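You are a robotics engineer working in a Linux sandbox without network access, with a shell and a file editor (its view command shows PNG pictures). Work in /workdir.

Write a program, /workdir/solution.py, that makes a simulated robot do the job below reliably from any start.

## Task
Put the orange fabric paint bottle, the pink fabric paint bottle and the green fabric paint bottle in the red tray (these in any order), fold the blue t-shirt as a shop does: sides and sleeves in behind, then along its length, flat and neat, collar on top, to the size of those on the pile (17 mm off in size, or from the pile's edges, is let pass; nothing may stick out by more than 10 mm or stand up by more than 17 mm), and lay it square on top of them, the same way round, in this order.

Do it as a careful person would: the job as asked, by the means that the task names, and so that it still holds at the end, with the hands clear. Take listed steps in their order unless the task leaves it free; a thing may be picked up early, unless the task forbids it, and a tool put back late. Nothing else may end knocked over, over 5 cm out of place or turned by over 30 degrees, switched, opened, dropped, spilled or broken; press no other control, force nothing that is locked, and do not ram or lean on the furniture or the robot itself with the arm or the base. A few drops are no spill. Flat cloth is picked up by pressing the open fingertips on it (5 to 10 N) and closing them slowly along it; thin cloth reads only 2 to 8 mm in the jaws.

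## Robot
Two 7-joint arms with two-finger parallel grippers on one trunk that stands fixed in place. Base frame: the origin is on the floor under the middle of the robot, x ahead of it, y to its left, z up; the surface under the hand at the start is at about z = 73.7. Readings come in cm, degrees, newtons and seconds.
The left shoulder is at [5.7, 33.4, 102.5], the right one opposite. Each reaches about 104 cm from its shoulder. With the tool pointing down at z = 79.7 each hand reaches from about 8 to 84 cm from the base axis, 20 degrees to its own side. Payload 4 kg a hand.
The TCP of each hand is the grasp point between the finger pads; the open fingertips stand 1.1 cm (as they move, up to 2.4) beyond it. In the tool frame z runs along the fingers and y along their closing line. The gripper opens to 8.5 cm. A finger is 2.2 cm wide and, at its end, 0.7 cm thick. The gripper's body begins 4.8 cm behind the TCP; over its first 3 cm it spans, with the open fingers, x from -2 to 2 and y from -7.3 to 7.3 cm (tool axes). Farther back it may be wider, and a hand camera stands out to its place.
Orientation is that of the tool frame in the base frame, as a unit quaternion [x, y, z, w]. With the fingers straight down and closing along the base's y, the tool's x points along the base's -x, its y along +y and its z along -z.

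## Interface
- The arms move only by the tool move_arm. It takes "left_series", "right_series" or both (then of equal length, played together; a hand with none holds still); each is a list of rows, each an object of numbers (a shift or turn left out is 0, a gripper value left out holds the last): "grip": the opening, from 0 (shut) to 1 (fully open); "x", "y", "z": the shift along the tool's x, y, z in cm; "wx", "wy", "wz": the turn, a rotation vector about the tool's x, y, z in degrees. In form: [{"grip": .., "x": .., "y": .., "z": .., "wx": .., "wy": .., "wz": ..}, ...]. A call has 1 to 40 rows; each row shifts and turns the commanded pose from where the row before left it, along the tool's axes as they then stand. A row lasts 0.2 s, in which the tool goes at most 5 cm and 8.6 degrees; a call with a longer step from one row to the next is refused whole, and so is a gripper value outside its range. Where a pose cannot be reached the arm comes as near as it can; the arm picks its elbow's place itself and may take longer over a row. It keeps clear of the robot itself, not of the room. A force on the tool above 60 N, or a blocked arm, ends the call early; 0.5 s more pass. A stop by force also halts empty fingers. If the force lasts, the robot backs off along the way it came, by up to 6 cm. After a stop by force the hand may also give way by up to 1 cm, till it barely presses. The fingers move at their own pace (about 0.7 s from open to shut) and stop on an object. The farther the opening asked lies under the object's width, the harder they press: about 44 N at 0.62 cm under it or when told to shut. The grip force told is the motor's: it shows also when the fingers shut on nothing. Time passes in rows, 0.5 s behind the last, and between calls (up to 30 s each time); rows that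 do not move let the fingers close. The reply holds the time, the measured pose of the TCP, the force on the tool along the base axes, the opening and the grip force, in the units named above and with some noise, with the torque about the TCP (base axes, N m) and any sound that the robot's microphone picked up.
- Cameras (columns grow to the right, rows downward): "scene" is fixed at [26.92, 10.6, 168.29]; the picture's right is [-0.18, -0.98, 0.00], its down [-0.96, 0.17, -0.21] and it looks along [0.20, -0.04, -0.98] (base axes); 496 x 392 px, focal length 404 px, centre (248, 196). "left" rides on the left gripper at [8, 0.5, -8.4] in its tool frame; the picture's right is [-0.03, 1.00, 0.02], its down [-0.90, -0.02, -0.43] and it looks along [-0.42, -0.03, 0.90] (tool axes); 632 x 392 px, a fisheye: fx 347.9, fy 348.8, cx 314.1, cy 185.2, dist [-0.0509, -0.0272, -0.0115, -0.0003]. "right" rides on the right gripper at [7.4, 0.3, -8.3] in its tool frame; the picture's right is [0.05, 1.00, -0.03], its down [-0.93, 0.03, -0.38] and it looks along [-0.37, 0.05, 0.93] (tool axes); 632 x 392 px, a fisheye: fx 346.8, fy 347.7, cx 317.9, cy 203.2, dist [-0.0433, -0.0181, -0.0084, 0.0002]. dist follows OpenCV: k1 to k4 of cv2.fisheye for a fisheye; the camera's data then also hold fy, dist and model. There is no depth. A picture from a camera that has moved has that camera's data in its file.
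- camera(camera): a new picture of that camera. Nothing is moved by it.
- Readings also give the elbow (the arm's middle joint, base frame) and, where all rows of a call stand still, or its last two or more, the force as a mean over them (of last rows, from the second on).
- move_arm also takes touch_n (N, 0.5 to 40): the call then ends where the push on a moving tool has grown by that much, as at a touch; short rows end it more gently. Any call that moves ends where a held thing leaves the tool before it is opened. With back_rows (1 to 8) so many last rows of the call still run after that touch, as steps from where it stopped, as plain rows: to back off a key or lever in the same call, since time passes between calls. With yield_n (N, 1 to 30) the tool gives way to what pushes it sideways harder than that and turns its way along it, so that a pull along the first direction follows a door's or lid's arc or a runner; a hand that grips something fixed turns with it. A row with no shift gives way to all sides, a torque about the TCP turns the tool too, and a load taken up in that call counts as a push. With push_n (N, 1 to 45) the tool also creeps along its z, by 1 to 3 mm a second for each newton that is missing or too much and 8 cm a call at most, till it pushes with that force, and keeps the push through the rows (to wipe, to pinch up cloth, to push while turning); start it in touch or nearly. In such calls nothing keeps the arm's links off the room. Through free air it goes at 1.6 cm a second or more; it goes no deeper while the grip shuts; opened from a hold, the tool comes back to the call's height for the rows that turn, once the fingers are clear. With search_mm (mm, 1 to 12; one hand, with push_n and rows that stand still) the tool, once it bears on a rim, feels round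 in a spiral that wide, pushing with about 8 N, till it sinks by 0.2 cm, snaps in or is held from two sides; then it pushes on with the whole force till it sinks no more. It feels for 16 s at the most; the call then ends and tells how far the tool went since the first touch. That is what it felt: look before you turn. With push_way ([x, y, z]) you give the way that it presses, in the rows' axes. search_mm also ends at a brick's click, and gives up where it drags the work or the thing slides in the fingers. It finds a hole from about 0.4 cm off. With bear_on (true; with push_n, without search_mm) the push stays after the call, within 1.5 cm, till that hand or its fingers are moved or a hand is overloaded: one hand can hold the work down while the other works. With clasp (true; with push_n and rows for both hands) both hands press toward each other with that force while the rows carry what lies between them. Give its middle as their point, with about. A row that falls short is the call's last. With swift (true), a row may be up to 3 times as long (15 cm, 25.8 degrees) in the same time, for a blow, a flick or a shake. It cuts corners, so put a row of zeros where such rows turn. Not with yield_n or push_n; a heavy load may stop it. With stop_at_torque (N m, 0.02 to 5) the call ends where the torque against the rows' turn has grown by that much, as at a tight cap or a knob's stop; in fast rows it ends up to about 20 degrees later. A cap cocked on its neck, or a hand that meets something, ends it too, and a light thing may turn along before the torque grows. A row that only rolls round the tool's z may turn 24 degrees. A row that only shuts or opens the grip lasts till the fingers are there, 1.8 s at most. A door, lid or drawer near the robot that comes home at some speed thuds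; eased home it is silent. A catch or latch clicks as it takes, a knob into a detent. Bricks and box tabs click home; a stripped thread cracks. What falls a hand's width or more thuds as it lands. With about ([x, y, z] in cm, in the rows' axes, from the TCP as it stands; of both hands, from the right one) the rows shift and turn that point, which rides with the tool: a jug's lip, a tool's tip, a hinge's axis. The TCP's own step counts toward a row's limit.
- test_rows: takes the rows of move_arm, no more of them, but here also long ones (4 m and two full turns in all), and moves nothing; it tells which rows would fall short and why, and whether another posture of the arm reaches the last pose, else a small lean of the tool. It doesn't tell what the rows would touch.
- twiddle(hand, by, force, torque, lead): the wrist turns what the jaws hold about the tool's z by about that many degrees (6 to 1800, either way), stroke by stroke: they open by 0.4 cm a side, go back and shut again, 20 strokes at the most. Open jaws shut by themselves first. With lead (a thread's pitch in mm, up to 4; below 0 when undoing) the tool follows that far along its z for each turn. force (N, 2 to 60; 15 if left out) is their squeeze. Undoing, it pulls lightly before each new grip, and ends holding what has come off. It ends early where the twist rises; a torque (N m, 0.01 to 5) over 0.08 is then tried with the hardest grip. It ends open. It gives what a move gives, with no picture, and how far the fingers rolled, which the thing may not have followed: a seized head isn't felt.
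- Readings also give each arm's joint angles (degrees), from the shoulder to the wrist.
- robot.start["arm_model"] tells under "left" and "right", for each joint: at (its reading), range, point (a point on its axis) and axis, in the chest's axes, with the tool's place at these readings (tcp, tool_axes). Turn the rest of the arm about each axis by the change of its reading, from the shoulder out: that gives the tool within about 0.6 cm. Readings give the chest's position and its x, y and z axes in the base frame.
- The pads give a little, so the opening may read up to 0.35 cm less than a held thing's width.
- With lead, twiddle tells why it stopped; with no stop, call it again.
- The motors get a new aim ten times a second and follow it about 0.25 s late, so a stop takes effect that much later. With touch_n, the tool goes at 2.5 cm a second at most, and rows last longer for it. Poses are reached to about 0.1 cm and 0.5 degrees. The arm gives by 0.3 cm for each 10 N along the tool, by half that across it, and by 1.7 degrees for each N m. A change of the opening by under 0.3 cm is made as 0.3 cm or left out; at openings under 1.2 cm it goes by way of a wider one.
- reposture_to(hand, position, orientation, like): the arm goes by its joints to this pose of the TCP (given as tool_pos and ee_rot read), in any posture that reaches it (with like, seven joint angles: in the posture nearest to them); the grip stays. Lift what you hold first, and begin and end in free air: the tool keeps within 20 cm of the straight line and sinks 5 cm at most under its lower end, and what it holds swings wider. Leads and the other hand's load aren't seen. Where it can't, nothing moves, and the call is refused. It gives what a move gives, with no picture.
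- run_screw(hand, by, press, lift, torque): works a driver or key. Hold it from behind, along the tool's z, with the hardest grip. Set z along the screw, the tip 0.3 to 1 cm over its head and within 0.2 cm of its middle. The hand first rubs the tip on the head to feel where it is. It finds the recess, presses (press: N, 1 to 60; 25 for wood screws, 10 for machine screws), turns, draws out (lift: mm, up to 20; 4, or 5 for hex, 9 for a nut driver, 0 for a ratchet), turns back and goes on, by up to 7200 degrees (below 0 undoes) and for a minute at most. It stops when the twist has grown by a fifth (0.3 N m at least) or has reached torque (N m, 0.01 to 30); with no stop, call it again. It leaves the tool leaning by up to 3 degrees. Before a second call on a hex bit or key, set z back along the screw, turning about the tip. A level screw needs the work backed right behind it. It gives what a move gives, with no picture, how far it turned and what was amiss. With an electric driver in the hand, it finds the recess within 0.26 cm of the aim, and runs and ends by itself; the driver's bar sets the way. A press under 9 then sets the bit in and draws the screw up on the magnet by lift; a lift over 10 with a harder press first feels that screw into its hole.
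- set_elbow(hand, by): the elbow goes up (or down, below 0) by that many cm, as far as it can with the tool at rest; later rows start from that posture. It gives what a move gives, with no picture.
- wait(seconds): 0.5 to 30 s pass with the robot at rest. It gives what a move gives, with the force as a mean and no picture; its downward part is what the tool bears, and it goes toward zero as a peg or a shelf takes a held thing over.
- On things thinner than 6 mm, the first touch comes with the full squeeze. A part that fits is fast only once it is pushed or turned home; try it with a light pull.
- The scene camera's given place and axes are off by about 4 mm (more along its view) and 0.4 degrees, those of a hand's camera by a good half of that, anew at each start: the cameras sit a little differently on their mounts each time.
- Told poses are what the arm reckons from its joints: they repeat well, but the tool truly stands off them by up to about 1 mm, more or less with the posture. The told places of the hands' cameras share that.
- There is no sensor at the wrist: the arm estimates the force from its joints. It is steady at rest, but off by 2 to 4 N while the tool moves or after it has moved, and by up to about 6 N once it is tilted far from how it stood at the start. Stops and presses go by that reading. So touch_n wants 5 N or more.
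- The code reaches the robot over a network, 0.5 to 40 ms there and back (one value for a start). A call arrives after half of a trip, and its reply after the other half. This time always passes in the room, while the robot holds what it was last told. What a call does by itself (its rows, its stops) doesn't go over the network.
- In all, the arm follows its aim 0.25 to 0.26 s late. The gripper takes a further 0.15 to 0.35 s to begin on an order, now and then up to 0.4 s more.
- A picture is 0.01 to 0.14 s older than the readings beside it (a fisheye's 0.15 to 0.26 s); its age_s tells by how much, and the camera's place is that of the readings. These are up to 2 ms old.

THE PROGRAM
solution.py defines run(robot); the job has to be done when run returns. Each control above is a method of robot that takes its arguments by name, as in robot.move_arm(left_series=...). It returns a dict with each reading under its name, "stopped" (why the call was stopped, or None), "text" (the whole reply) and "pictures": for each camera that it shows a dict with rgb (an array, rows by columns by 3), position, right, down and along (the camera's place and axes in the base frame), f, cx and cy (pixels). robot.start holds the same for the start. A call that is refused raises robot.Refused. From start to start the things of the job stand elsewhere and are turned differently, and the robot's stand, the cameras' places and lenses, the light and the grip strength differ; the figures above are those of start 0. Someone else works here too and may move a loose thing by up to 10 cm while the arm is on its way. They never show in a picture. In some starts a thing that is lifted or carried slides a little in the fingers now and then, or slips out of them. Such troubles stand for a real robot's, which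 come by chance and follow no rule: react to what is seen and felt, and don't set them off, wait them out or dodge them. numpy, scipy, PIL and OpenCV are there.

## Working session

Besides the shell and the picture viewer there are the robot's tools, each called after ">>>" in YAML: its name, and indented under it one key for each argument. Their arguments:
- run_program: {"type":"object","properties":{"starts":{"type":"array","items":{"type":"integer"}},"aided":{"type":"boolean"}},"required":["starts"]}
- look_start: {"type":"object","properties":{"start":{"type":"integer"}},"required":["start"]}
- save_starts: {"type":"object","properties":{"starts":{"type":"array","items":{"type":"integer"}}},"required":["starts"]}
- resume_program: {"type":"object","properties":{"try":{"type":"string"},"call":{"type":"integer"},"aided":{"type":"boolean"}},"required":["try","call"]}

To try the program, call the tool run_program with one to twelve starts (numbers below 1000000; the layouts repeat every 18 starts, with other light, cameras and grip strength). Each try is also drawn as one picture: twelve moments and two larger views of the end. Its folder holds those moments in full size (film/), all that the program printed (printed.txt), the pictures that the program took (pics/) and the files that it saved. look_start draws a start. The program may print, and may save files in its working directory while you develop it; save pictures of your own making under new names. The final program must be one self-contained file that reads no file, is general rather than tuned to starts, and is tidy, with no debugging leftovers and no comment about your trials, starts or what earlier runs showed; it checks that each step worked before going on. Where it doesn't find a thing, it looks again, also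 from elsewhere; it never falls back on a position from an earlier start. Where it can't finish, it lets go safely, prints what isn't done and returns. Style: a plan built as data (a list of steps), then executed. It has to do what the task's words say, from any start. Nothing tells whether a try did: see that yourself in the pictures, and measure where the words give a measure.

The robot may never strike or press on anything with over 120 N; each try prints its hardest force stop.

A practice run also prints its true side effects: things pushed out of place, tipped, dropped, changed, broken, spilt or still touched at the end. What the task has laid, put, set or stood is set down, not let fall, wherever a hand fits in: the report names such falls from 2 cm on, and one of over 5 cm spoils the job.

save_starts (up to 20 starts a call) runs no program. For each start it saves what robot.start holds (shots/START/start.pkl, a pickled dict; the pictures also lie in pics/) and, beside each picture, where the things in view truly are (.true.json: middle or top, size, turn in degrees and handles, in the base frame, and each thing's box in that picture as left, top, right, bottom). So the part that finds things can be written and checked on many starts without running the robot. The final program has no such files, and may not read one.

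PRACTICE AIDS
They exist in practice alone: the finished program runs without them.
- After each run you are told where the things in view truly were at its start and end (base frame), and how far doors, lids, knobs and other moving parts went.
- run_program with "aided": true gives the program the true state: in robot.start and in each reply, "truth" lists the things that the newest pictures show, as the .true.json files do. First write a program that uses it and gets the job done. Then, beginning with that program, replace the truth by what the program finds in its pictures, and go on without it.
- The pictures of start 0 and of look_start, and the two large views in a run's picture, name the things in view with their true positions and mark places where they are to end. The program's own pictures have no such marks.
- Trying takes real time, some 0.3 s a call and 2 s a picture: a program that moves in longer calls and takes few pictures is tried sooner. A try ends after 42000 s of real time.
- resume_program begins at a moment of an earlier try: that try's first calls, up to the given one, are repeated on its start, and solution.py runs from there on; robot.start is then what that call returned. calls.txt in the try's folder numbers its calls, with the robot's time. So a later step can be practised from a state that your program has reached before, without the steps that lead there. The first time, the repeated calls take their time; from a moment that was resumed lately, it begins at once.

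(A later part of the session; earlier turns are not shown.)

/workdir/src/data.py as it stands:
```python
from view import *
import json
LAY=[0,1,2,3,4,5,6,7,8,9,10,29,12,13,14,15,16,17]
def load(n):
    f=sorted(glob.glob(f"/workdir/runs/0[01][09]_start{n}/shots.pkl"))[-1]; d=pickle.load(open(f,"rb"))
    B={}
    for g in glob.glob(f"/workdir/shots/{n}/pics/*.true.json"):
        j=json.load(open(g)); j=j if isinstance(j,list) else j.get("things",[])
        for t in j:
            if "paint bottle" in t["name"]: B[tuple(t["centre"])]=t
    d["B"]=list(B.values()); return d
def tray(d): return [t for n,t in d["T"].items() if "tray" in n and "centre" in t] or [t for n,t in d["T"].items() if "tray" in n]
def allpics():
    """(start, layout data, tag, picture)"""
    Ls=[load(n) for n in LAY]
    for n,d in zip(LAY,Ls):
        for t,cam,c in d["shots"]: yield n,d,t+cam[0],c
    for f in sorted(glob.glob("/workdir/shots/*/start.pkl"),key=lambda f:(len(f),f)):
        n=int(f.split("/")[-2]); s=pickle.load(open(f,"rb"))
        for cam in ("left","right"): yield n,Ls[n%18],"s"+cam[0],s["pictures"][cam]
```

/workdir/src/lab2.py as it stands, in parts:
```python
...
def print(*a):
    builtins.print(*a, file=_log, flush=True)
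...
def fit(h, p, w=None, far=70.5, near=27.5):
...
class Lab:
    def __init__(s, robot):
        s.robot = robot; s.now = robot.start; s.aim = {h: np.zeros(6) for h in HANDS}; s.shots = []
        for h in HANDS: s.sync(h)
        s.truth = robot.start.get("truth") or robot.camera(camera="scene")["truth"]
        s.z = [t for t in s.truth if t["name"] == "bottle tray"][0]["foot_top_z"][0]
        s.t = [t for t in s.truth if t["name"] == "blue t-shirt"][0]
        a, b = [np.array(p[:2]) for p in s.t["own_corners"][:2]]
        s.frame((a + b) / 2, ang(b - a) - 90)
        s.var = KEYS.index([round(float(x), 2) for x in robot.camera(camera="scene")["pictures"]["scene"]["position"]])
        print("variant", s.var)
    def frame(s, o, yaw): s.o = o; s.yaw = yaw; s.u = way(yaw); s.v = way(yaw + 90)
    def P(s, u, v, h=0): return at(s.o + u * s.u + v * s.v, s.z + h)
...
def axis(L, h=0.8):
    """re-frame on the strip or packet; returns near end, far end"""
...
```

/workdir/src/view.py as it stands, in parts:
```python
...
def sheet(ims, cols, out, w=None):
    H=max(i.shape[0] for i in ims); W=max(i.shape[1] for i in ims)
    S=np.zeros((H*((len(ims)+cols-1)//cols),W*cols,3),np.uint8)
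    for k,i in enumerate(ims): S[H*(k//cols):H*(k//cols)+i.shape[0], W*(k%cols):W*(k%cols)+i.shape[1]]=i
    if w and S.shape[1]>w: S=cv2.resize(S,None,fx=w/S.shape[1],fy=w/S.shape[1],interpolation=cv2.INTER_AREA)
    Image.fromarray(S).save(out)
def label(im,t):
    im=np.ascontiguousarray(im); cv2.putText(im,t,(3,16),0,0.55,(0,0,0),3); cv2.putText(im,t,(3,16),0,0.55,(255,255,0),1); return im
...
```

```bash
mkdir -p /workdir/p && cd /workdir/p && cat > a_head.py <<'E'
"""Put three paint bottles in the tray, fold the t-shirt and lay it on the pile.

Lengths are in cm, angles in degrees. A hand's pose is an array of six numbers: the place of
the shut fingertips, the yaw, and how far the fingers lean toward the base's x and y.
"""
import cv2
import numpy as np
from scipy import ndimage
from scipy.optimize import least_squares
from scipy.spatial.transform import Rotation

HANDS = ("left", "right")
SHOULDER = {"left": np.array([6, 33.5, 102.5]), "right": np.array([6, -33.5, 102.5])}
POSTURE = {"left": [-25, 20, -35, 100, 15, 65, 70], "right": [-10, 30, -35, 80, 18, 78, 60]}
DOWN = Rotation.from_quat([0, 1, 0, 0])
TIP = 2.4  # from the TCP to the shut fingertips
WRIST = 33.4  # from the wrist to the shut fingertips
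WIDE = 8.5  # the full opening

# Typical hues, as (red - green, blue - yellow) shares of the brightness.
HUES = {"table": (0.085, -0.155), "white": (0.015, -0.025), "blue": (-0.1, 0.15),
        "green": (-0.28, -0.13), "pink": (0.29, -0.03), "orange": (0.32, -0.38),
        "red": (0.53, -0.25)}

# The cut of a t-shirt, as (up from the hem, out from the middle); its scale is measured.
CUT = {"hem": (0, 16.65), "armpit": (26.9, 16.4), "cuff foot": (25.3, 19.1),
       "cuff top": (34.7, 25.25), "shoulder": (41.0, 14.0), "collar foot": (43.7, 6.2),
       "collar": (44.6, 5.3), "neck": (43.45, 2.0)}


class Trouble(Exception):
    """A step cannot be finished."""


# ---------------------------------------------------------------- geometry

def unit(vector):
    return np.asarray(vector, float) / (np.linalg.norm(vector) + 1e-9)


def heading(way):
    return np.degrees(np.arctan2(way[1], way[0]))


def toward(angle):
    return np.array([np.cos(np.radians(angle)), np.sin(np.radians(angle))])


def across(way):
    return np.array([-way[1], way[0]])


class Frame:
    """Axes on the table: u ahead, v to its left."""

    def __init__(self, origin=(0, 0), yaw=0.0):
        self.origin, self.yaw = np.array(origin, float), yaw
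        self.u, self.v = toward(yaw), toward(yaw + 90)

    def way(self, u, v):
        return np.multiply.outer(u, self.u) + np.multiply.outer(v, self.v)

    def point(self, u, v):
        return self.origin + self.way(u, v)

    def local(self, points):
        return (np.asarray(points)[..., :2] - self.origin) @ np.array([self.u, self.v]).T

    def mirror(self, point):
        """The point's mirror image in the u axis."""
        u, v = self.local(point)
        return self.point(u, -v)


def pose_of(place, z, yaw, lean=(0, 0)):
    return np.array([place[0], place[1], z, yaw, lean[0], lean[1]], float)


def turn_of(pose):
    lean = Rotation.from_rotvec([pose[5], -pose[4], 0], degrees=True)
    return lean * Rotation.from_euler("z", pose[3], degrees=True) * DOWN


def tcp_of(pose):
    return pose[:3] - turn_of(pose).apply([0, 0, TIP])


def moved(pose, shift=(0, 0), up=0.0):
    return pose + np.array([shift[0], shift[1], up, 0, 0, 0])


def drawn_back(opening):
    """How much shorter the fingers are at this opening than when shut."""
    return 5.67 - np.sqrt(5.7 ** 2 - (opening / 2 - 0.6) ** 2)


def corner_drop(pose, opening):
    """How far the lowest corner of leaning fingertips lies under their middle."""
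    axes = turn_of(pose).as_matrix()
    return 1.1 * abs(axes[2, 0]) + (opening / 2 + 0.7) * abs(axes[2, 1])


def stretch(hand, pose):
    """The distance from the shoulder to the wrist."""
    return np.linalg.norm(pose[:3] - turn_of(pose).apply([0, 0, WRIST]) - SHOULDER[hand])


def reachable(hand, pose, way=None, spare=1.5):
    """The pose, leaned (along way, if given) as little as the arm needs to get there."""
    pose = np.array(pose, float)
    out = unit((pose[:3] - SHOULDER[hand])[:2])
    way = out if way is None else way * np.sign(way @ out)
    sign = 1 if stretch(hand, pose) > 50 else -1
    for _ in range(120):
        if 26 + spare < stretch(hand, pose) < 72 - spare:
            break
        pose[4:] += 0.5 * sign * way
    return pose


def easy_yaw(hand, place):
    """The yaw that puts the last joint in the middle of its range."""
    return (-150 if hand == "right" else -130) + heading(place[:2] - SHOULDER[hand][:2])


def closing_yaw(way, near):
    """The yaw, nearest to near, at which the fingers close along way."""
    return near + (heading(way) - near) % 180 - 90


E
cat > b_view.py <<'E'
# ---------------------------------------------------------------- pictures

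class View:
    """A hand camera's picture, with the hand's own fingers masked out."""

    def __init__(self, picture, pose, opening, offset=(0, 0, 0)):
        self.lens = picture
        self.rgb = cv2.GaussianBlur(np.asarray(picture["rgb"], np.float32), (0, 0), 0.7)
        self.place = np.array(picture["position"]) + turn_of(pose).apply(offset)
        self.axes = np.array([picture["right"], picture["down"], picture["along"]])
        self.washed_out = np.mean(self.rgb.max(axis=2) > 250) > 0.4
        self.clear = (self.rgb.sum(axis=2) > 30).astype(np.uint8)
        half = opening / 2
        for wide, inner, outer, back, front in ((1.5, half - 0.4, half + 1.8, -5, 0.4),
                                                (2.3, half - 1.2, half + 3.4, -9, -3.6)):
            for side in (1, -1):
                box = np.array([(x, side * y, z - drawn_back(opening)) for x in (-wide, wide)
                                for y in (inner, outer) for z in np.linspace(back, front, 4)])
                pixels = np.stack(self.project(pose[:3] + turn_of(pose).apply(box)), axis=1)
                cv2.fillConvexPoly(self.clear, cv2.convexHull(pixels.astype(np.int32)), 0)

    def project(self, points):
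        """The columns and rows at which points of the room appear."""
        x, y, z = np.moveaxis((points - self.place) @ self.axes.T, -1, 0)
        radius = np.hypot(x, y) + 1e-9
        angle = np.arctan2(radius, z)
        bent = np.polyval([*self.lens["dist"][::-1], 1], np.minimum(angle, 1.1) ** 2)
        scale = angle * bent / radius
        return ((self.lens["cx"] + self.lens["f"] * x * scale).astype(np.float32),
                (self.lens["cy"] + self.lens["fy"] * y * scale).astype(np.float32))


class Map:
    """A view redrawn from straight above, true to scale for things at height z."""

    def __init__(self, view, frame, us, vs, z, cell=0.1):
        self.frame, self.cell = frame, cell
        self.u, self.v = np.meshgrid(np.arange(*us, cell), np.arange(*vs, cell), indexing="ij")
        self.places = frame.point(self.u, self.v)
        pixels = view.project(np.dstack([self.places, np.full(self.u.shape, z)]))
        self.rgb = cv2.remap(view.rgb, *pixels, cv2.INTER_LINEAR)
        self.seen = cv2.remap(view.clear, *pixels, cv2.INTER_NEAREST) > 0
        red, green, blue = np.moveaxis(self.rgb, 2, 0) / (self.rgb.sum(axis=2) + 8)
        self.hue = np.dstack([red - green, blue - (red + green) / 2])
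        self.kind = np.argmin([((self.hue - np.float32(hue)) ** 2).sum(axis=2)
                               for hue in HUES.values()], axis=0)

    def disc(self, width):
        size = int(width / self.cell) // 2 * 2 + 1
        return cv2.getStructuringElement(cv2.MORPH_ELLIPSE, (size, size))

    def cleaned(self, mask, width):
        """The mask without what is thinner than width."""
        return cv2.morphologyEx(mask.astype(np.uint8), cv2.MORPH_OPEN, self.disc(width)) > 0

    def grown(self, mask, by):
        return cv2.dilate(mask.astype(np.uint8), self.disc(2 * by)) > 0

    def share(self, mask, width):
        """How much of the disc round each cell the mask fills."""
        disc = self.disc(width)
        return cv2.filter2D(mask.astype(np.float32), -1, disc / disc.sum())

    def coloured(self, colour, width=0.5):
        return self.cleaned((self.kind == list(HUES).index(colour)) & self.seen, width)

    def patches(self, mask, least):
        """The mask's connected parts of at least that area, the largest first."""
        labels, _ = ndimage.label(mask)
        areas = np.bincount(labels.ravel())[1:] * self.cell ** 2
        return [labels == k + 1 for k in np.argsort(-areas) if areas[k] >= least]

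    def largest(self, colour, least):
        """The largest patch of a colour with its holes filled, or None."""
        found = self.patches(self.coloured(colour), least)
        return ndimage.binary_fill_holes(found[0]) if found else None

    def rim(self, mask):
        """The mask's border, where that is not just the border of what can be seen."""
        return mask & ~ndimage.binary_erosion(mask, border_value=1) & ~self.grown(~self.seen, 0.6)

    def whole(self, mask):
        """Whether nearly all of the mask's border is in view."""
        return self.rim(mask).sum() > 0.93 * (mask & ~ndimage.binary_erosion(mask)).sum()


E
cat > c_find.py <<'E'
# ---------------------------------------------------------------- finding things

OUTLINE = np.array(list(CUT.values()) + [(u, -v) for u, v in reversed(CUT.values())])


def outside_cut(points):
    """How far points, in a shirt's own axes, lie outside its outline (inside: below 0)."""
    outline = OUTLINE.astype(np.float32)
    return -np.array([cv2.pointPolygonTest(outline, (float(u), float(v)), True)
                      for u, v in points])


def find_shirt(view, table):
    """The spread shirt's frame (at the middle of its hem) and scale, or None."""
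    top = Map(view, Frame(), (12, 105), (-80, 45), table + 0.2, 0.2)
    cloth = top.largest("blue", 700)
    if cloth is None:
        return None
    rim = top.places[top.rim(cloth)][::3]

    def misfit(guess):
        off = outside_cut(Frame(guess[:2], guess[2]).local(rim) / guess[3])
        return np.where(off > 0, off, -0.5 * np.tanh(-off / 0.5))

    middle = top.places[cloth].mean(axis=0)
    fits = [least_squares(lambda step, start=start: misfit(start + (step - 1) * [1, 1, 2, 0.03]),
                          np.ones(4), loss="soft_l1", f_scale=0.3, diff_step=0.01)
            for start in starts(middle)]
    return fits
E
cd ../src; cat > t.py <<'E'
from data import *
for f in sorted(glob.glob("/workdir/p/[a-e]_*.py")): exec(compile(open(f).read(),f,"exec"))
def toolpose(pos,r):
    z=r.apply([0,0,1]); lean=unit(z[:2])*np.degrees(np.arctan2(np.linalg.norm(z[:2]),-z[2]))
    yaw=heading(-(Rotation.from_rotvec([lean[1],-lean[0],0],degrees=True).inv()*r).apply([1,0,0]))
    return np.array([*(pos+TIP*z),yaw,*lean])
def mkview(n,cam,c,op=8.5):
    s=pickle.load(open(f"/workdir/shots/{n}/start.pkl","rb")); c0=s["pictures"][cam]; A=lambda c:Rotation.from_matrix(np.array([c["right"],c["down"],c["along"]]).T)
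    D=A(c)*A(c0).inv()
    return View(c,toolpose(c["position"]+D.apply(np.array(s[cam+"_tool_pos"])-c0["position"]),D*Rotation.from_quat(s[cam+"_ee_rot"])),op)
def sv(n,d,tag,cam): return mkview(n,cam,[c for t,k,c in d["shots"] if (t,k)==(tag,cam)][0])
PAL=np.array([(150,130,100),(255,255,255),(0,100,255),(0,200,0),(255,100,200),(255,140,0),(200,0,0)],np.uint8)
def show(m,kind=False):
    im=(PAL[m.kind] if kind else m.rgb.astype(np.uint8)).copy(); im[~m.seen]//=3; return im
flip=lambda im: np.ascontiguousarray(im[::-1,::-1])
E
python3 - <<'E'
from t import *
import time
ims=[]
for n in (0,2,6,16):
    d=load(n)
    for tag,cam in (("b","left"),("c","right")):
        v=sv(n,d,tag,cam); t0=time.time(); m=Map(v,Frame(),(12,100),(-70,45),d["z"],0.25); print(time.time()-t0)
        im=v.rgb.astype(np.uint8); im[...,1][v.clear==0]+=40
        ims+=[cv2.resize(im,(460,285)),flip(show(m,1))]
sheet(ims,4,"/workdir/v/a.png",1800)
E
```

```text
0.0636751651763916
0.05307126045227051
0.04201149940490723
0.041106462478637695
0.04088544845581055
0.03853464126586914
0.04804110527038574
0.040540456771850586
```

View /workdir/v/a.png

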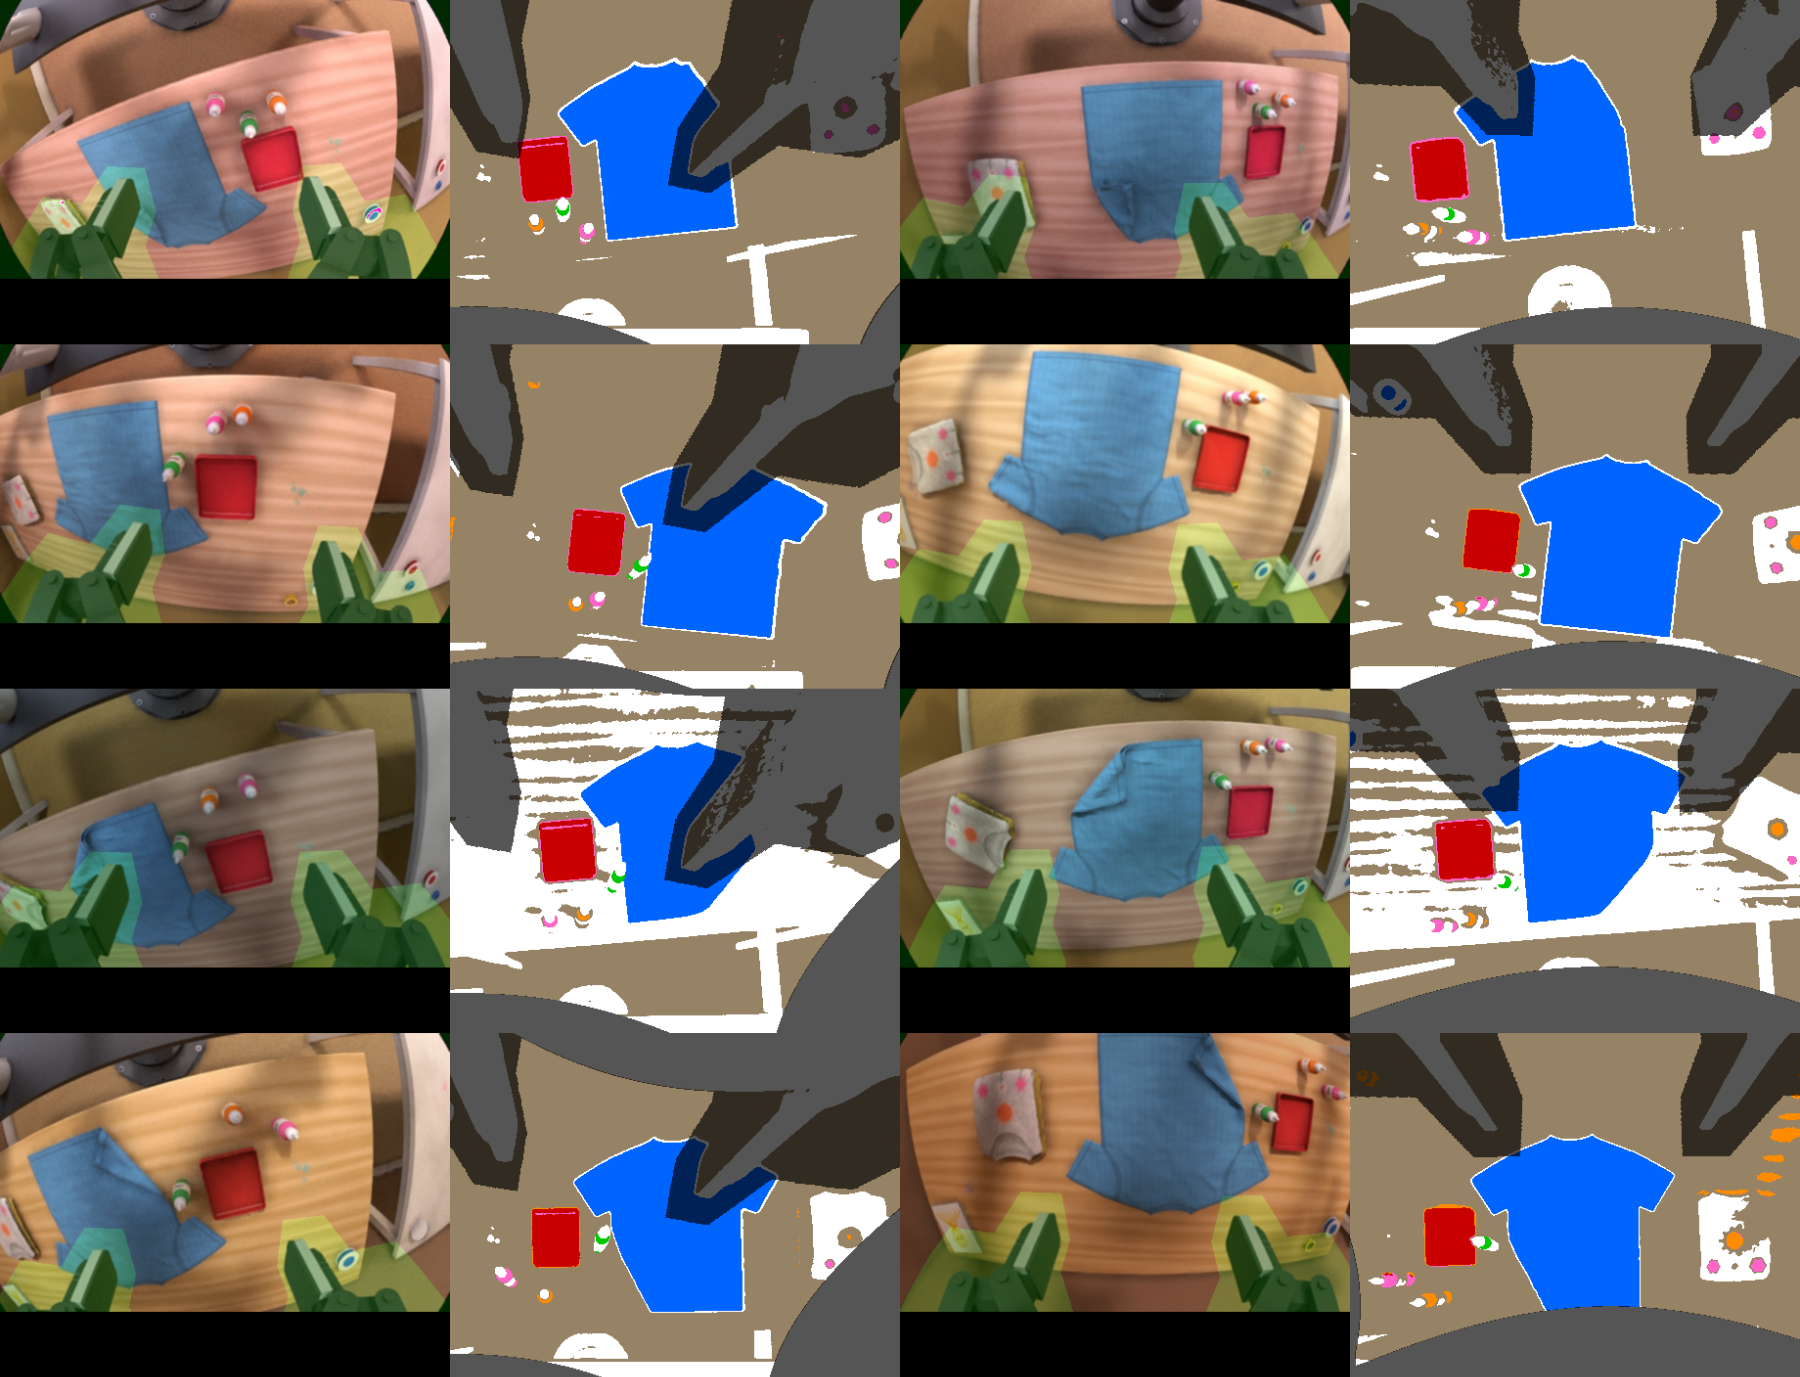

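```bash
cd /workdir/p && python3 - <<'E'
s=open('b_view.py').read()
s=s.replace('''        for wide, inner, outer, back, front in ((1.5, half - 0.4, half + 1.8, -5, 0.4),
                                                (2.3, half - 1.2, half + 3.4, -9, -3.6)):
            for side in (1, -1):
                box = np.array([(x, side * y, z - drawn_back(opening)) for x in (-wide, wide)
                                for y in (inner, outer) for z in np.linspace(back, front, 4)])
''','''        for wide, inner, outer, back, front in ((1.3, half - 0.3, half + 1.1, -5, 0.1),
                                                (1.9, half - 0.8, half + 3.2, -9, -4.2)):
            for side in (1, -1):
                box = np.array([(x, side * y, z - drawn_back(opening)) for x in (-wide, wide)
                                for y in (inner, outer) for z in np.linspace(back, front, 4)])
''')
s=s.replace('''        self.kind = np.argmin([((self.hue - np.float32(hue)) ** 2).sum(axis=2)
                               for hue in HUES.values()], axis=0)
''','''        self.kind = self.nearest(HUES)
        plain = self.coloured("table", 0) | self.coloured("white", 0)
        self.table = np.median(self.hue[plain], axis=0) if plain.any() else HUES["table"]
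        self.kind = self.nearest({**HUES, "table": self.table})

    def nearest(self, hues):
        return np.argmin([((self.hue - np.float32(hue)) ** 2).sum(axis=2)
                          for hue in hues.values()], axis=0)
''')
open('b_view.py','w').write(s)
E
cat > c_find.py <<'E'
# ---------------------------------------------------------------- finding things

def outside_cut(points):
    """How far points, in a shirt's own axes, lie outside its outline (inside: below 0)."""
    outline = np.float32(list(CUT.values()) + [(u, -v) for u, v in reversed(CUT.values())])
    return -np.array([cv2.pointPolygonTest(outline, (float(u), float(v)), True)
                      for u, v in points])


def find_shirt(view, table):
    """The spread shirt's frame (at the middle of its hem) and its scale, or None."""
    top = Map(view, Frame(), (14, 100), (-75, 40), table + 0.2, 0.2)
    cloth = top.largest("blue", 700)
    if cloth is None:
        return None
    rim = top.places[top.rim(cloth)][::3]
    middle = top.places[cloth].mean(axis=0)

    def placed(guess):
        yaw = 2 * (guess[2] - 100)
        return Frame(middle + guess[:2] - 100 - 22 * toward(yaw), yaw), guess[3] / 100

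    def misfit(guess, soft):
        frame, scale = placed(guess)
        off = outside_cut(frame.local(rim) / scale) + 0.25
        return np.append(np.where(off > 0, off, soft * np.tanh(off / soft)), 30 * (scale - 1))

    rough = min((least_squares(misfit, [100, 100, 100 + turn, 100], args=(2,), diff_step=1e-4,
                               max_nfev=15) for turn in (-15, 0, 15)), key=lambda fit: fit.cost)
    fine = least_squares(misfit, rough.x, args=(0.5,), diff_step=1e-4, max_nfev=25,
                         loss="soft_l1", f_scale=0.3)
    return placed(fine.x) if np.mean(abs(fine.fun) < 0.45) > 0.4 else None


def find_flap(view, table, shirt, scale):
    """The worst turned-over part: (where its tip belongs, the way out, its depth), or None."""
    top = Map(view, shirt, (-4, 52), (-30, 30), table + 0.4, 0.25)
    cloth = top.largest("blue", 500)
    if cloth is None:
        return None
    off = outside_cut(np.stack([top.u, top.v], axis=2).reshape(-1, 2) / scale).reshape(top.u.shape)
    bare = (off < 0) & ~cloth
    worst = None
    for gap in top.patches(top.cleaned(bare & top.seen, 2.2), 6):
        gap = top.grown(gap, 1.5) & bare
        crease = top.places[top.rim(cloth) & top.grown(gap, 0.6)]
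        if len(crease) < 12:
            continue
        middle = crease.mean(axis=0)
        out = np.linalg.svd(crease - middle, full_matrices=False)[2][1]
        out *= np.sign((top.places[gap].mean(axis=0) - middle) @ out)
        depth = (top.places[gap] - middle) @ out
        tip = top.places[gap][depth > 0.7 * depth.max()].mean(axis=0)
        tip += (depth.max() - (tip - middle) @ out) * out
        if worst is None or depth.max() > worst[2]:
            worst = tip, out, depth.max()
    return worst


def find_tray(view, table):
    """The tray's frame (u is the side nearest to the base's x) and its two sizes, or None."""
    top = Map(view, Frame(), (16, 90), (-35, 65), table + 1.9, 0.2)
    red = top.largest("red", 60)
    if red is None:
        return None
    corners = cv2.boxPoints(cv2.minAreaRect(np.float32(top.places[top.cleaned(red, 0.8)])))
    sides = sorted(np.diff(corners[:3], axis=0), key=lambda side: -abs(unit(side)[0]))
    tray = Frame(corners.mean(axis=0), heading(sides[0] * np.sign(sides[0][0])))
    size = np.linalg.norm(sides, axis=1)
    return (tray, size) if size.min() > 9.5 and top.rim(red).sum() * top.cell > 35 else None


def find_bottle(views, table, colour, near=(50, 10), within=42):
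    """Where the upright bottle of a colour stands: a white cap on coloured shoulders."""
    votes, seen = [], []
    for view in views:
        body, cap = (Map(view, Frame(near), (-within, within), (-within, within), table + z, 0.2)
                     for z in (BOTTLE_SHOULDER, BOTTLE_CAP))
        paint = body.coloured(colour, 0.6)
        shape = body.share(paint, 3.6) - 0.5 * body.share(paint, 7)
        pale = cap.coloured("white", 0) | cap.coloured("table", 0)
        capped = np.minimum(cap.share(cap.coloured("white", 0), 2) / 0.3, 1) + cap.share(pale, 2)
        votes.append(ndimage.gaussian_filter(np.maximum(shape, 0) * capped / 2, 1.5))
        seen.append(body.share(body.seen, 3.6))
    score = np.sum(np.sqrt(votes), axis=0) ** 2 / np.maximum(np.sum(seen, axis=0), 1) ** 2
    if score.max() < 0.12:
        return None
    labels, _ = ndimage.label(score > 0.7 * score.max())
    peak = labels == labels.flat[score.argmax()]
    return np.average(body.places[peak], axis=0, weights=score[peak] - 0.7 * score.max()), score.max(), (score*~body.grown(peak,5)).max()


E
python3 - <<'E'
s=open('a_head.py').read()
s=s.replace('''
# Typical hues''','''BOTTLE_SHOULDER, BOTTLE_CAP = 5.3, 7.3  # heights of a paint bottle's parts

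# Typical hues''')
open('a_head.py','w').write(s)
E
cd ../src; python3 - <<'E'
from t import *
import time
S=np.zeros((1000,1200,3),np.uint8)
for n in LAY:
    d=load(n); v=sv(n,d,"c","right"); t0=time.time(); r=find_shirt(v,d["z"]); t1=time.time()-t0
    if r is None: print(n,None); continue
    f,s=r; T=d["T"]["blue t-shirt"]; fl=find_flap(v,d["z"],f,s)
    print(n,"%.1fs %.3f"%(t1,s),[tuple(f.local(p).round(1).tolist()) for p in T["own_corners"]+[T["neck"]]], fl and (f.local(fl[0]).round(1),round(heading(fl[1])-f.yaw),round(fl[2],1),f.local(fl[0]-2*fl[2]*fl[1]).round(1)))
    m=Map(v,f,(-4,50),(-30,30),d["z"]+.2); R=f.local(m.places[m.rim(m.largest("blue",500))])/s
    S[np.clip((48-R[:,0])*20,0,999).astype(int),((30-R[:,1])*20).astype(int).clip(0,1199)]=255
O=np.array(list(CUT.values())+[(u,-v) for u,v in reversed(CUT.values())]); cv2.polylines(S,[np.c_[(30-O[:,1])*20,(48-O[:,0])*20].astype(np.int32)],True,(255,0,0))
Image.fromarray(S).save("/workdir/v/a.png")
E
```

```text
0 0.3s 1.004 [(0.0, -16.4), (0.8, 16.7), (35.7, 24.4), (25.4, -8.9), (43.6, -1.0)] (array([ 35.5, -24.9]), -66, np.float64(11.7), array([26.1, -3.6]))
1 0.2s 1.040 [(2.2, -15.6), (1.9, 16.5), (36.6, 25.1), (36.4, -25.4), (45.3, -0.2)] None
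2 0.3s 1.033 [(2.0, -17.0), (1.3, 16.3), (36.0, 25.3), (36.1, -24.6), (44.4, -0.1)] None
3 0.2s 1.001 [(-0.1, -16.7), (0.0, 16.6), (34.6, 25.2), (34.6, -25.3), (43.4, -0.0)] None
4 0.2s 0.991 [(-0.2, -16.6), (-0.4, 16.6), (34.2, 25.4), (34.5, -25.0), (43.1, 0.2)] None
5 0.3s 1.040 [(10.5, -8.3), (2.1, 16.9), (36.9, 25.2), (36.3, -25.2), (45.4, -0.1)] (array([ -0.4, -15.6]), -158, np.float64(8.8), array([15.9, -8.8]))
6 0.2s 1.047 [(15.2, -1.7), (2.2, 17.1), (36.9, 25.6), (36.5, -24.9), (45.5, 0.3)] (array([ -0.1, -16.9]), -140, np.float64(13.6), array([20.8,  0.6]))
7 0.2s 1.047 [(2.0, -16.0), (2.2, 17.3), (36.9, 25.6), (36.6, -24.8), (45.6, 0.3)] None
8 0.2s 1.015 [(0.8, -16.4), (0.4, 16.9), (35.0, 25.9), (35.7, -24.6), (44.1, 0.9)] None
9 0.2s 1.009 [(1.0, -16.7), (0.4, 16.5), (32.4, 11.0), (36.1, -24.3), (43.6, 1.3)] (array([35. , 25.3]), 75, np.float64(8.6), array([30.6,  8.6]))
10 0.2s 1.010 [(0.2, -16.6), (0.2, 16.7), (34.9, 25.4), (34.8, -25.1), (43.6, 0.1)] None
29 0.2s 1.005 [(0.0, -17.0), (0.0, 16.3), (34.7, 24.9), (34.6, -25.6), (43.4, -0.4)] None
12 0.3s 1.046 [(16.0, -0.0), (1.9, 17.1), (36.7, 25.5), (36.0, -24.9), (45.1, 0.2)] (array([  7.7, -17.2]), -131, np.float64(9.0), array([19.4, -3.6]))
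13 0.2s 1.020 [(20.0, -2.5), (0.8, 16.8), (35.6, 25.7), (35.4, -24.7), (44.3, 0.5)] (array([ -0.4, -15.7]), -147, np.float64(13.8), array([22.7, -0.7]))
14 0.3s 1.051 [(22.5, -7.5), (2.5, 16.6), (37.1, 25.6), (36.5, -24.8), (45.6, 0.2)] (array([ -0.9, -14.3]), -159, np.float64(14.3), array([25.7, -4. ]))
15 0.2s 1.000 [(0.2, -16.7), (-0.4, 16.6), (33.9, 16.5), (35.0, -24.5), (43.0, 1.0)] (array([34.7, 25. ]), 73, np.float64(5.3), array([31.7, 14.8]))
16 0.2s 1.043 [(1.8, -17.0), (8.1, 3.1), (36.0, 25.0), (36.6, -25.4), (45.1, -0.1)] (array([ 1.6, 17.9]), 117, np.float64(10.2), array([10.9, -0.3]))
17 0.2s 1.017 [(0.2, -16.7), (0.0, 16.6), (35.1, 24.7), (35.3, -24.2), (38.2, -0.7)] (array([44.9, -7. ]), -11, np.float64(6.0), array([33.1, -4.7]))
```

View /workdir/v/a.png

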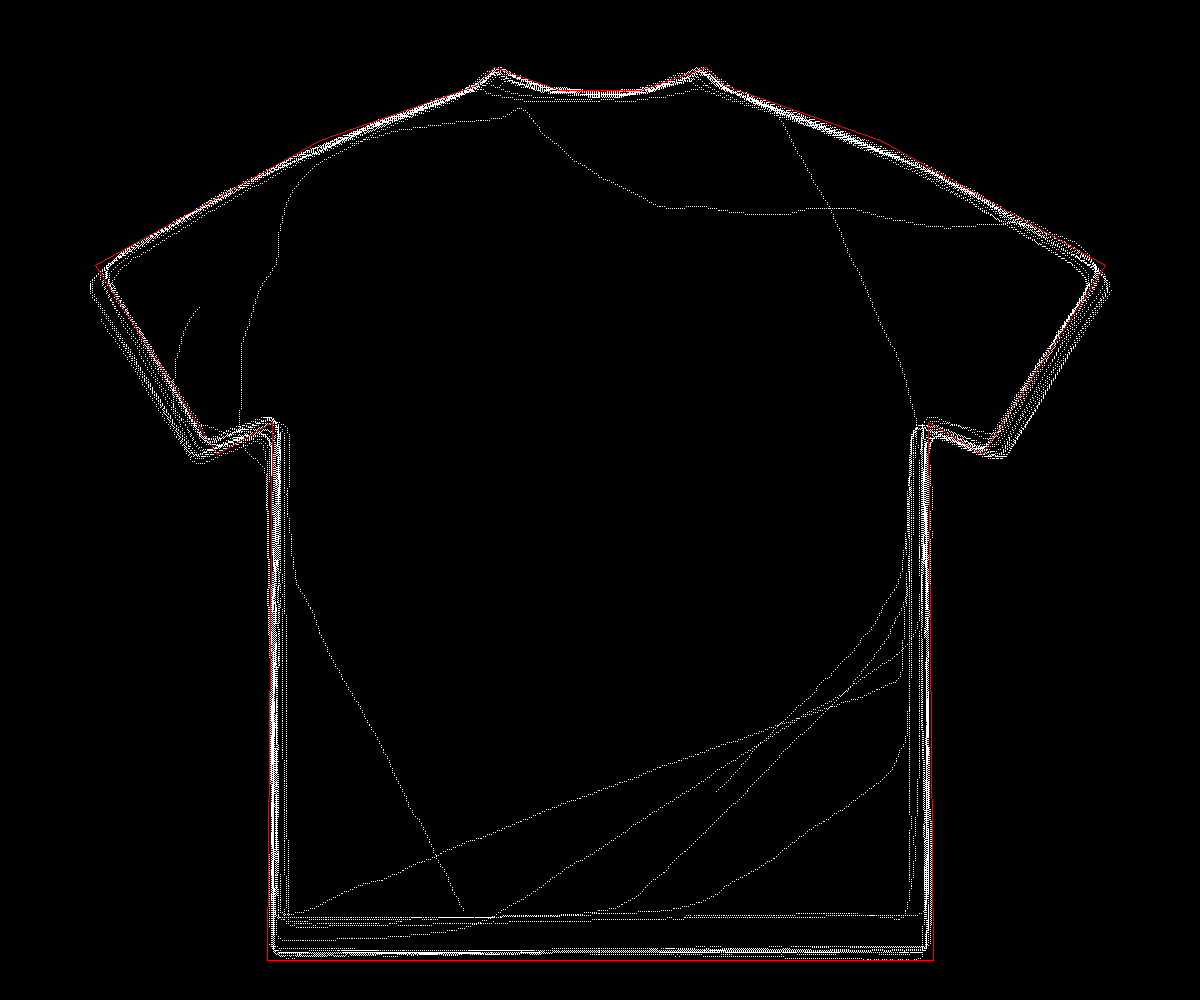

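```bash
cd /workdir/src; python3 - <<'E'
from t import *
import t as tt
R=[]
for n in (3,4,7,8,10,29):
    d=load(n); f=Frame(d["o"],heading(d["u"]))
    for tag,cam in (("c","right"),):
        v=sv(n,d,tag,cam); m=Map(v,f,(-4,50),(-30,30),d["z"]+.2); R.append(f.local(m.places[m.rim(m.largest("blue",500))])[::4])
names=list(CUT); p0=np.array(list(CUT.values())).ravel()
def res(x):
    for k,nm in enumerate(names): tt.CUT[nm]=tuple(p0[2*k:2*k+2]+x[2*k:2*k+2]-100)
    o=x[16:].reshape(-1,2)-100
    return np.concatenate([outside_cut(r+q)+0.2 for r,q in zip(R,o)]+[o.ravel()*.5,(x[:16]-100)*.1])
s=least_squares(res,np.full(16+2*len(R),100.),diff_step=1e-4,loss="soft_l1",f_scale=.1); res(s.x)
print({k:np.round(v,2).tolist() for k,v in CUT.items()}, (s.x[16:]-100).round(2), np.median(abs(s.fun)))
E
```

```text
{'hem': [0.16, 16.7], 'armpit': [26.17, 16.74], 'cuff foot': [24.8, 20.49], 'cuff top': [34.05, 26.25], 'shoulder': [39.58, 17.12], 'collar foot': [44.0, 6.17], 'collar': [44.8, 5.72], 'neck': [43.6, 1.99]} [ 0.01  0.07 -0.1  -0.23  0.03  0.26  0.25  0.47  0.02  0.08 -0.04 -0.31] 0.04899078755618547
```

```bash
cd /workdir/p && python3 - <<'E'
import re
s=open('a_head.py').read()
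s=re.sub(r'CUT = \{.*?\}','''CUT = {"hem": (0, 16.7), "armpit": (26.2, 16.7), "cuff foot": (24.8, 20.5),
       "cuff top": (34.0, 26.2), "shoulder": (39.6, 17.1), "collar foot": (43.9, 6.4),
       "collar": (44.6, 5.5), "neck": (43.5, 2.0)}''',s,flags=re.S)
open('a_head.py','w').write(s)
s=open('c_find.py').read()
s=s.replace('''+ 0.25
        return np.append(np.where(off > 0, off, soft * np.tanh(off / soft)), 30 * (scale - 1))''','''+ 0.2
        return np.append(soft * np.tanh(off / soft) + 0.3 * np.maximum(off, 0),
                         60 * soft * (scale - 1))''')
s=s.replace('''args=(2,), diff''','''args=(1.5,), diff''').replace('''max_nfev=25,
                         loss="soft_l1", f_scale=0.3)''','max_nfev=25)').replace("< 0.45) > 0.4","< 0.4) > 0.4")
open('c_find.py','w').write(s)
E
cd ../src; python3 - <<'E'
from t import *
import time
for n in LAY:
    d=load(n); v=sv(n,d,"c","right"); f,s=find_shirt(v,d["z"]); T=d["T"]["blue t-shirt"]
    e=np.linalg.norm([f.local(p)-q for p,q in zip(T["own_corners"]+[T["neck"]],[(0,-16.65),(0,16.65),(34.7,25.25),(34.7,-25.25),(43.45,0)])],axis=1)
    V=[sv(n,d,"a","left"),sv(n,d,"b","left")]; tr=tray(d)[0]; o=[]
    r=find_tray(V[1],d["z"]); t0=time.time()
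    for col in ("orange","pink","green"):
        b=find_bottle(V,d["z"],col)
        o.append(b and "%.1f(%.2f/%.2f)"%(min(np.linalg.norm(b[0]-B["centre"][:2]) for B in d["B"]),b[1],b[2]))
    print(n,"%.3f"%s,e.round(1),"tray",r and ((r[0].origin-(tr.get("centre") or tr["top"])[:2]).round(1).tolist(),(r[1]-tr["size"][1::-1]).round(1).tolist(),round(r[0].yaw-90-tr["yaw"])),*o,"%.1fs"%(time.time()-t0))
E
```

```text
0 0.994 [ 0.2  0.3  0.4 19.   0.3] tray ([-0.9, -0.4], [0.4, -0.3], 0) 0.6(0.20/0.09) 0.7(0.28/0.01) 0.9(0.22/0.00) 1.1s
1 0.997 [1.3 0.  0.1 0.3 0.2] tray ([-0.6, -0.6], [-0.2, -0.4], 1) 0.4(0.28/0.24) 0.6(0.32/0.00) 0.4(0.34/0.01) 1.1s
2 0.995 [0.1 0.5 0.3 0.8 0.9] tray ([-0.5, -0.2], [0.2, -0.2], 1) 0.3(0.32/0.06) 0.5(0.30/0.00) 0.4(0.43/0.02) 1.1s
3 0.992 [0.3 0.3 0.3 0.3 0.3] tray ([-0.6, -0.1], [0.5, -0.3], 0) 0.5(0.14/0.02) 0.6(0.32/0.00) 0.6(0.42/0.01) 1.2s
4 0.983 [0.5 0.6 0.6 0.6 0.6] tray ([-1.0, -0.3], [1.6, 1.0], 0) 0.9(0.25/0.00) 0.9(0.44/0.04) 0.9(0.38/0.02) 1.1s
5 0.993 [11.7  0.3  0.2  0.1  0.1] tray ([-0.3, -0.2], [1.5, 1.1], 0) 0.4(0.44/0.06) 0.4(0.39/0.01) 0.5(0.44/0.05) 1.1s
6 1.006 [19.8  0.2  0.2  0.1  0.2] tray ([-0.8, 0.2], [0.3, -0.4], 1) 0.4(0.29/0.09) 0.4(0.27/0.02) 0.5(0.39/0.02) 1.0s
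7 1.004 [0.3 0.3 0.2 0.3 0.3] tray ([-0.2, 0.0], [-0.2, -0.5], 0) 0.3(0.36/0.01) 0.2(0.37/0.01) 0.3(0.40/0.02) 1.1s
8 1.004 [0.5 0.4 0.4 0.6 0.6] tray ([-0.5, 0.0], [0.5, -0.2], 0) 0.2(0.26/0.05) 0.1(0.36/0.00) 0.2(0.37/0.01) 1.1s
9 0.997 [ 0.4  0.6 15.   0.5  0.5] tray ([-0.4, -0.2], [0.2, -0.2], 0) 0.5(0.22/0.02) 0.7(0.35/0.01) 0.9(0.34/0.00) 1.0s
10 1.000 [0.1 0.1 0.2 0.2 0.2] tray ([-0.7, -0.2], [0.2, -0.3], 0) 0.5(0.31/0.05) 0.5(0.41/0.01) 0.5(0.52/0.04) 1.1s
29 0.995 [0.5 0.4 0.5 0.5 0.6] tray ([-0.6, -0.4], [-0.1, -0.4], 0) 0.2(0.28/0.00) 0.2(0.38/0.01) 0.4(0.44/0.01) 1.1s
12 0.998 [21.4  0.3  0.3  0.5  0.4] tray ([-0.1, -0.3], [-0.0, -0.4], 0) 0.3(0.24/0.00) 0.1(0.28/0.01) 0.4(0.29/0.00) 1.5s
13 1.000 [23.9  0.1  0.6  0.6  0.6] tray ([-0.8, -0.2], [0.4, -0.3], 0) 36.9(0.33/0.23) 0.6(0.31/0.00) 1.0(0.35/0.01) 1.3s
14 1.002 [22.3  0.8  0.2  0.2  0.2] tray None 38.6(0.15/0.10) 13.3(0.19/0.04) None 1.2s
15 0.990 [0.4 0.4 9.2 0.5 0.7] tray ([-0.7, -0.7], [0.5, -0.3], 0) 0.7(0.24/0.00) 0.8(0.31/0.00) 0.8(0.33/0.00) 1.1s
16 0.997 [ 0.4 14.5  0.5  0.4  0.4] tray ([-0.5, -0.5], [0.2, -0.4], -1) 0.5(0.26/0.00) 0.5(0.32/0.00) 0.5(0.36/0.01) 1.1s
17 1.007 [0.1 0.2 0.6 1.1 5.5] tray ([-0.3, -0.0], [0.2, -0.4], 0) 0.4(0.27/0.08) 0.4(0.34/0.00) 0.5(0.30/0.00) 1.1s
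```

```bash
cd /workdir/p && python3 - <<'E'
s=open('c_find.py').read()
i=s.index("def find_bottle")
s=s[:i]+'''def find_bottles(views, table, colour, near=(52, 12), within=32):
    """Where a white cap stands on shoulders of this colour, the likeliest place first."""
    votes, seen = [], []
    for view in views:
        body, cap = (Map(view, Frame(near), (-within, within), (-within, within), table + z, 0.2)
                     for z in (BOTTLE_SHOULDER, BOTTLE_CAP))
        paint = body.coloured(colour, 0.6)
        lone = np.maximum(body.share(paint, 3.6) - body.share(paint, 8), 0)
        white = np.linalg.norm(cap.hue - HUES["white"], axis=2) < 0.1
        votes.append(ndimage.gaussian_filter(lone * np.minimum(cap.share(white, 2) / 0.3, 1), 1.5))
        seen.append(body.share(body.seen, 3.6))
    score = (np.sum(np.sqrt(np.abs(votes)), axis=0) / np.maximum(np.sum(seen, axis=0), 1)) ** 2
    places = []
    while score.max() > 0.12 and len(places) < 3:
        around = np.linalg.norm(body.places - body.places.reshape(-1, 2)[score.argmax()], axis=2)
        weights = np.maximum(score - 0.7 * score.max(), 0)
        places.append(np.average(body.places[around < 2], axis=0, weights=weights[around < 2]))
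        SC.append(round(float(score.max()),2))#dbg
        score[around < 4] = 0
    return places


def find_print(view, z, near=(52, -50), within=40):
    """The frame of the pile's print: at its sun, u pointing from its flowers to the collar."""
    top = Map(view, Frame(near), (-within, within), (-within, within), z, 0.2)
    warmth = ndimage.gaussian_filter(top.hue[..., 0], 1.5)
    spots = top.cleaned((cv2.morphologyEx(warmth, cv2.MORPH_TOPHAT, top.disc(7)) > 0.11)
                        & top.seen, 1.2)
    blobs = [(top.places[spot].mean(axis=0), spot.sum() * top.cell ** 2,
              np.median(top.hue[spot], axis=0)) for spot in top.patches(spots, 2)]
    suns = [place for place, area, hue in blobs if 10 < area < 40 and hue[1] < -0.45 * hue[0]]
    flowers = [place for place, area, hue in blobs if area < 16 and hue[1] > -0.6 * hue[0]]
    for sun in suns:
        for left in flowers:
            for right in flowers:
                frame = Frame(sun, heading(left - right) - 90)
                if np.abs(frame.local([left, right]) - FLOWERS).max() < 1.4:
                    return frame
    return None


'''
open('c_find.py','w').write(s)
s=open('a_head.py').read()
s=s.replace('''

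class Trouble''','''FLOWERS = [(-6.2, 5.45), (-6.2, -5.45)]  # where the print has them, from its sun
SC=[]#dbg


class Trouble''')
open('a_head.py','w').write(s)
E
cd ../src; python3 - <<'E'
from t import *
import time
ims=[]
for n in LAY:
    d=load(n); P=d["T"]["folded white t-shirt"]; o=[]
    for tag in "bde":
        v=sv(n,d,tag,"right"); t0=time.time(); f=find_print(v,d["z"]+3.9)
        o.append(f and (f.local(P["centre"]).round(1).tolist(),round(f.yaw,1)))
        if tag=="d" and f:
            m=Map(v,f,(-14,16),(-13,13),d["z"]+3.5); im=show(m)
            for u in(-10,0,10): 
                for w in (-10,0,10): cv2.circle(im,((w+13)*10,(u+14)*10),2,(0,255,255),-1)
            ims.append(label(flip(im),str(n)))
    V=[sv(n,d,"a","left"),sv(n,d,"b","left")]
    for col in ("orange","pink","green"):
        SC.clear(); b=find_bottles(V,d["z"],col)
        o.append(b and "%.1f%s"%(min(np.linalg.norm(b[0]-B["centre"][:2]) for B in d["B"]),SC))
    print(n,*o)
sheet(ims,6,"/workdir/v/a.png",1800)
E
```

```text
0 ([2.0, -0.3], np.float64(6.4)) ([0.8, -0.5], np.float64(7.1)) None 0.7[0.18] 0.7[0.25] 1.0[0.2]
1 ([1.7, -0.2], np.float64(1.2)) ([1.2, -0.6], np.float64(1.0)) ([1.4, -0.3], np.float64(1.0)) 0.4[0.26] 0.6[0.31] 0.4[0.33]
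2 ([1.0, -0.5], np.float64(-81.6)) ([1.0, -0.4], np.float64(-81.7)) ([1.1, -0.6], np.float64(-81.1)) 0.3[0.3] 0.5[0.3] 0.5[0.41]
3 ([1.7, -0.2], np.float64(6.2)) ([1.0, -0.4], np.float64(6.9)) None 0.4[0.13] 0.7[0.3] 0.7[0.4]
4 ([1.3, -0.6], np.float64(1.1)) ([0.8, -0.3], np.float64(1.4)) None 0.9[0.23] 1.0[0.4] 1.1[0.37]
5 ([1.6, -0.2], np.float64(-35.4)) ([1.0, -0.3], np.float64(-35.9)) ([1.4, -0.3], np.float64(-35.8)) 0.4[0.41] 0.4[0.37] 0.5[0.42]
6 ([1.6, -0.6], np.float64(63.0)) ([1.1, -0.4], np.float64(62.9)) None 0.6[0.27] 0.6[0.25] 0.5[0.36]
7 ([1.5, -0.3], np.float64(24.5)) ([1.2, -0.6], np.float64(24.8)) ([1.5, -0.2], np.float64(24.4)) 0.3[0.34] 0.3[0.35] 0.7[0.41]
8 ([1.7, 0.1], np.float64(-5.0)) ([1.2, -0.4], np.float64(-5.0)) ([1.5, -0.2], np.float64(-4.3)) 0.2[0.24] 0.2[0.34] 0.4[0.35]
9 ([1.4, -0.0], np.float64(-32.6)) ([1.3, -0.3], np.float64(-32.3)) ([1.2, -0.0], np.float64(-32.4)) 0.5[0.19] 0.8[0.34] 1.0[0.33]
10 ([1.6, -0.1], np.float64(-3.3)) ([1.2, -0.3], np.float64(-2.9)) ([1.2, -0.3], np.float64(-2.6)) 0.6[0.28] 0.6[0.39] 0.6[0.49]
29 ([1.5, -0.4], np.float64(-19.5)) ([0.9, -0.2], np.float64(-19.0)) ([1.1, -0.6], np.float64(-19.2)) 0.2[0.25] 0.4[0.36] 0.5[0.41]
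12 ([1.2, -0.2], np.float64(-32.9)) ([1.2, -0.1], np.float64(-32.9)) ([0.8, -0.4], np.float64(-33.2)) 0.3[0.21] 0.2[0.26] 0.5[0.29]
13 ([1.5, 0.2], np.float64(-12.6)) ([1.4, -0.2], np.float64(-12.6)) None 0.9[0.21] 0.7[0.28] 1.0[0.33]
14 ([1.5, -0.7], np.float64(77.2)) ([0.8, -0.4], np.float64(77.4)) ([1.3, -0.7], np.float64(77.0)) [] 13.4[0.14] []
15 ([1.7, -0.7], np.float64(53.6)) ([1.4, -0.1], np.float64(53.6)) None 0.7[0.22] 0.9[0.3] 0.9[0.31]
16 ([1.2, -0.3], np.float64(1.0)) ([1.0, -0.3], np.float64(0.8)) ([1.0, -0.4], np.float64(1.3)) 0.5[0.24] 0.5[0.31] 0.6[0.35]
17 ([1.3, -0.2], np.float64(-4.1)) ([1.2, -0.3], np.float64(-4.4)) ([1.2, -0.3], np.float64(-3.7)) 0.5[0.24] 0.5[0.32] 0.7[0.29]
```

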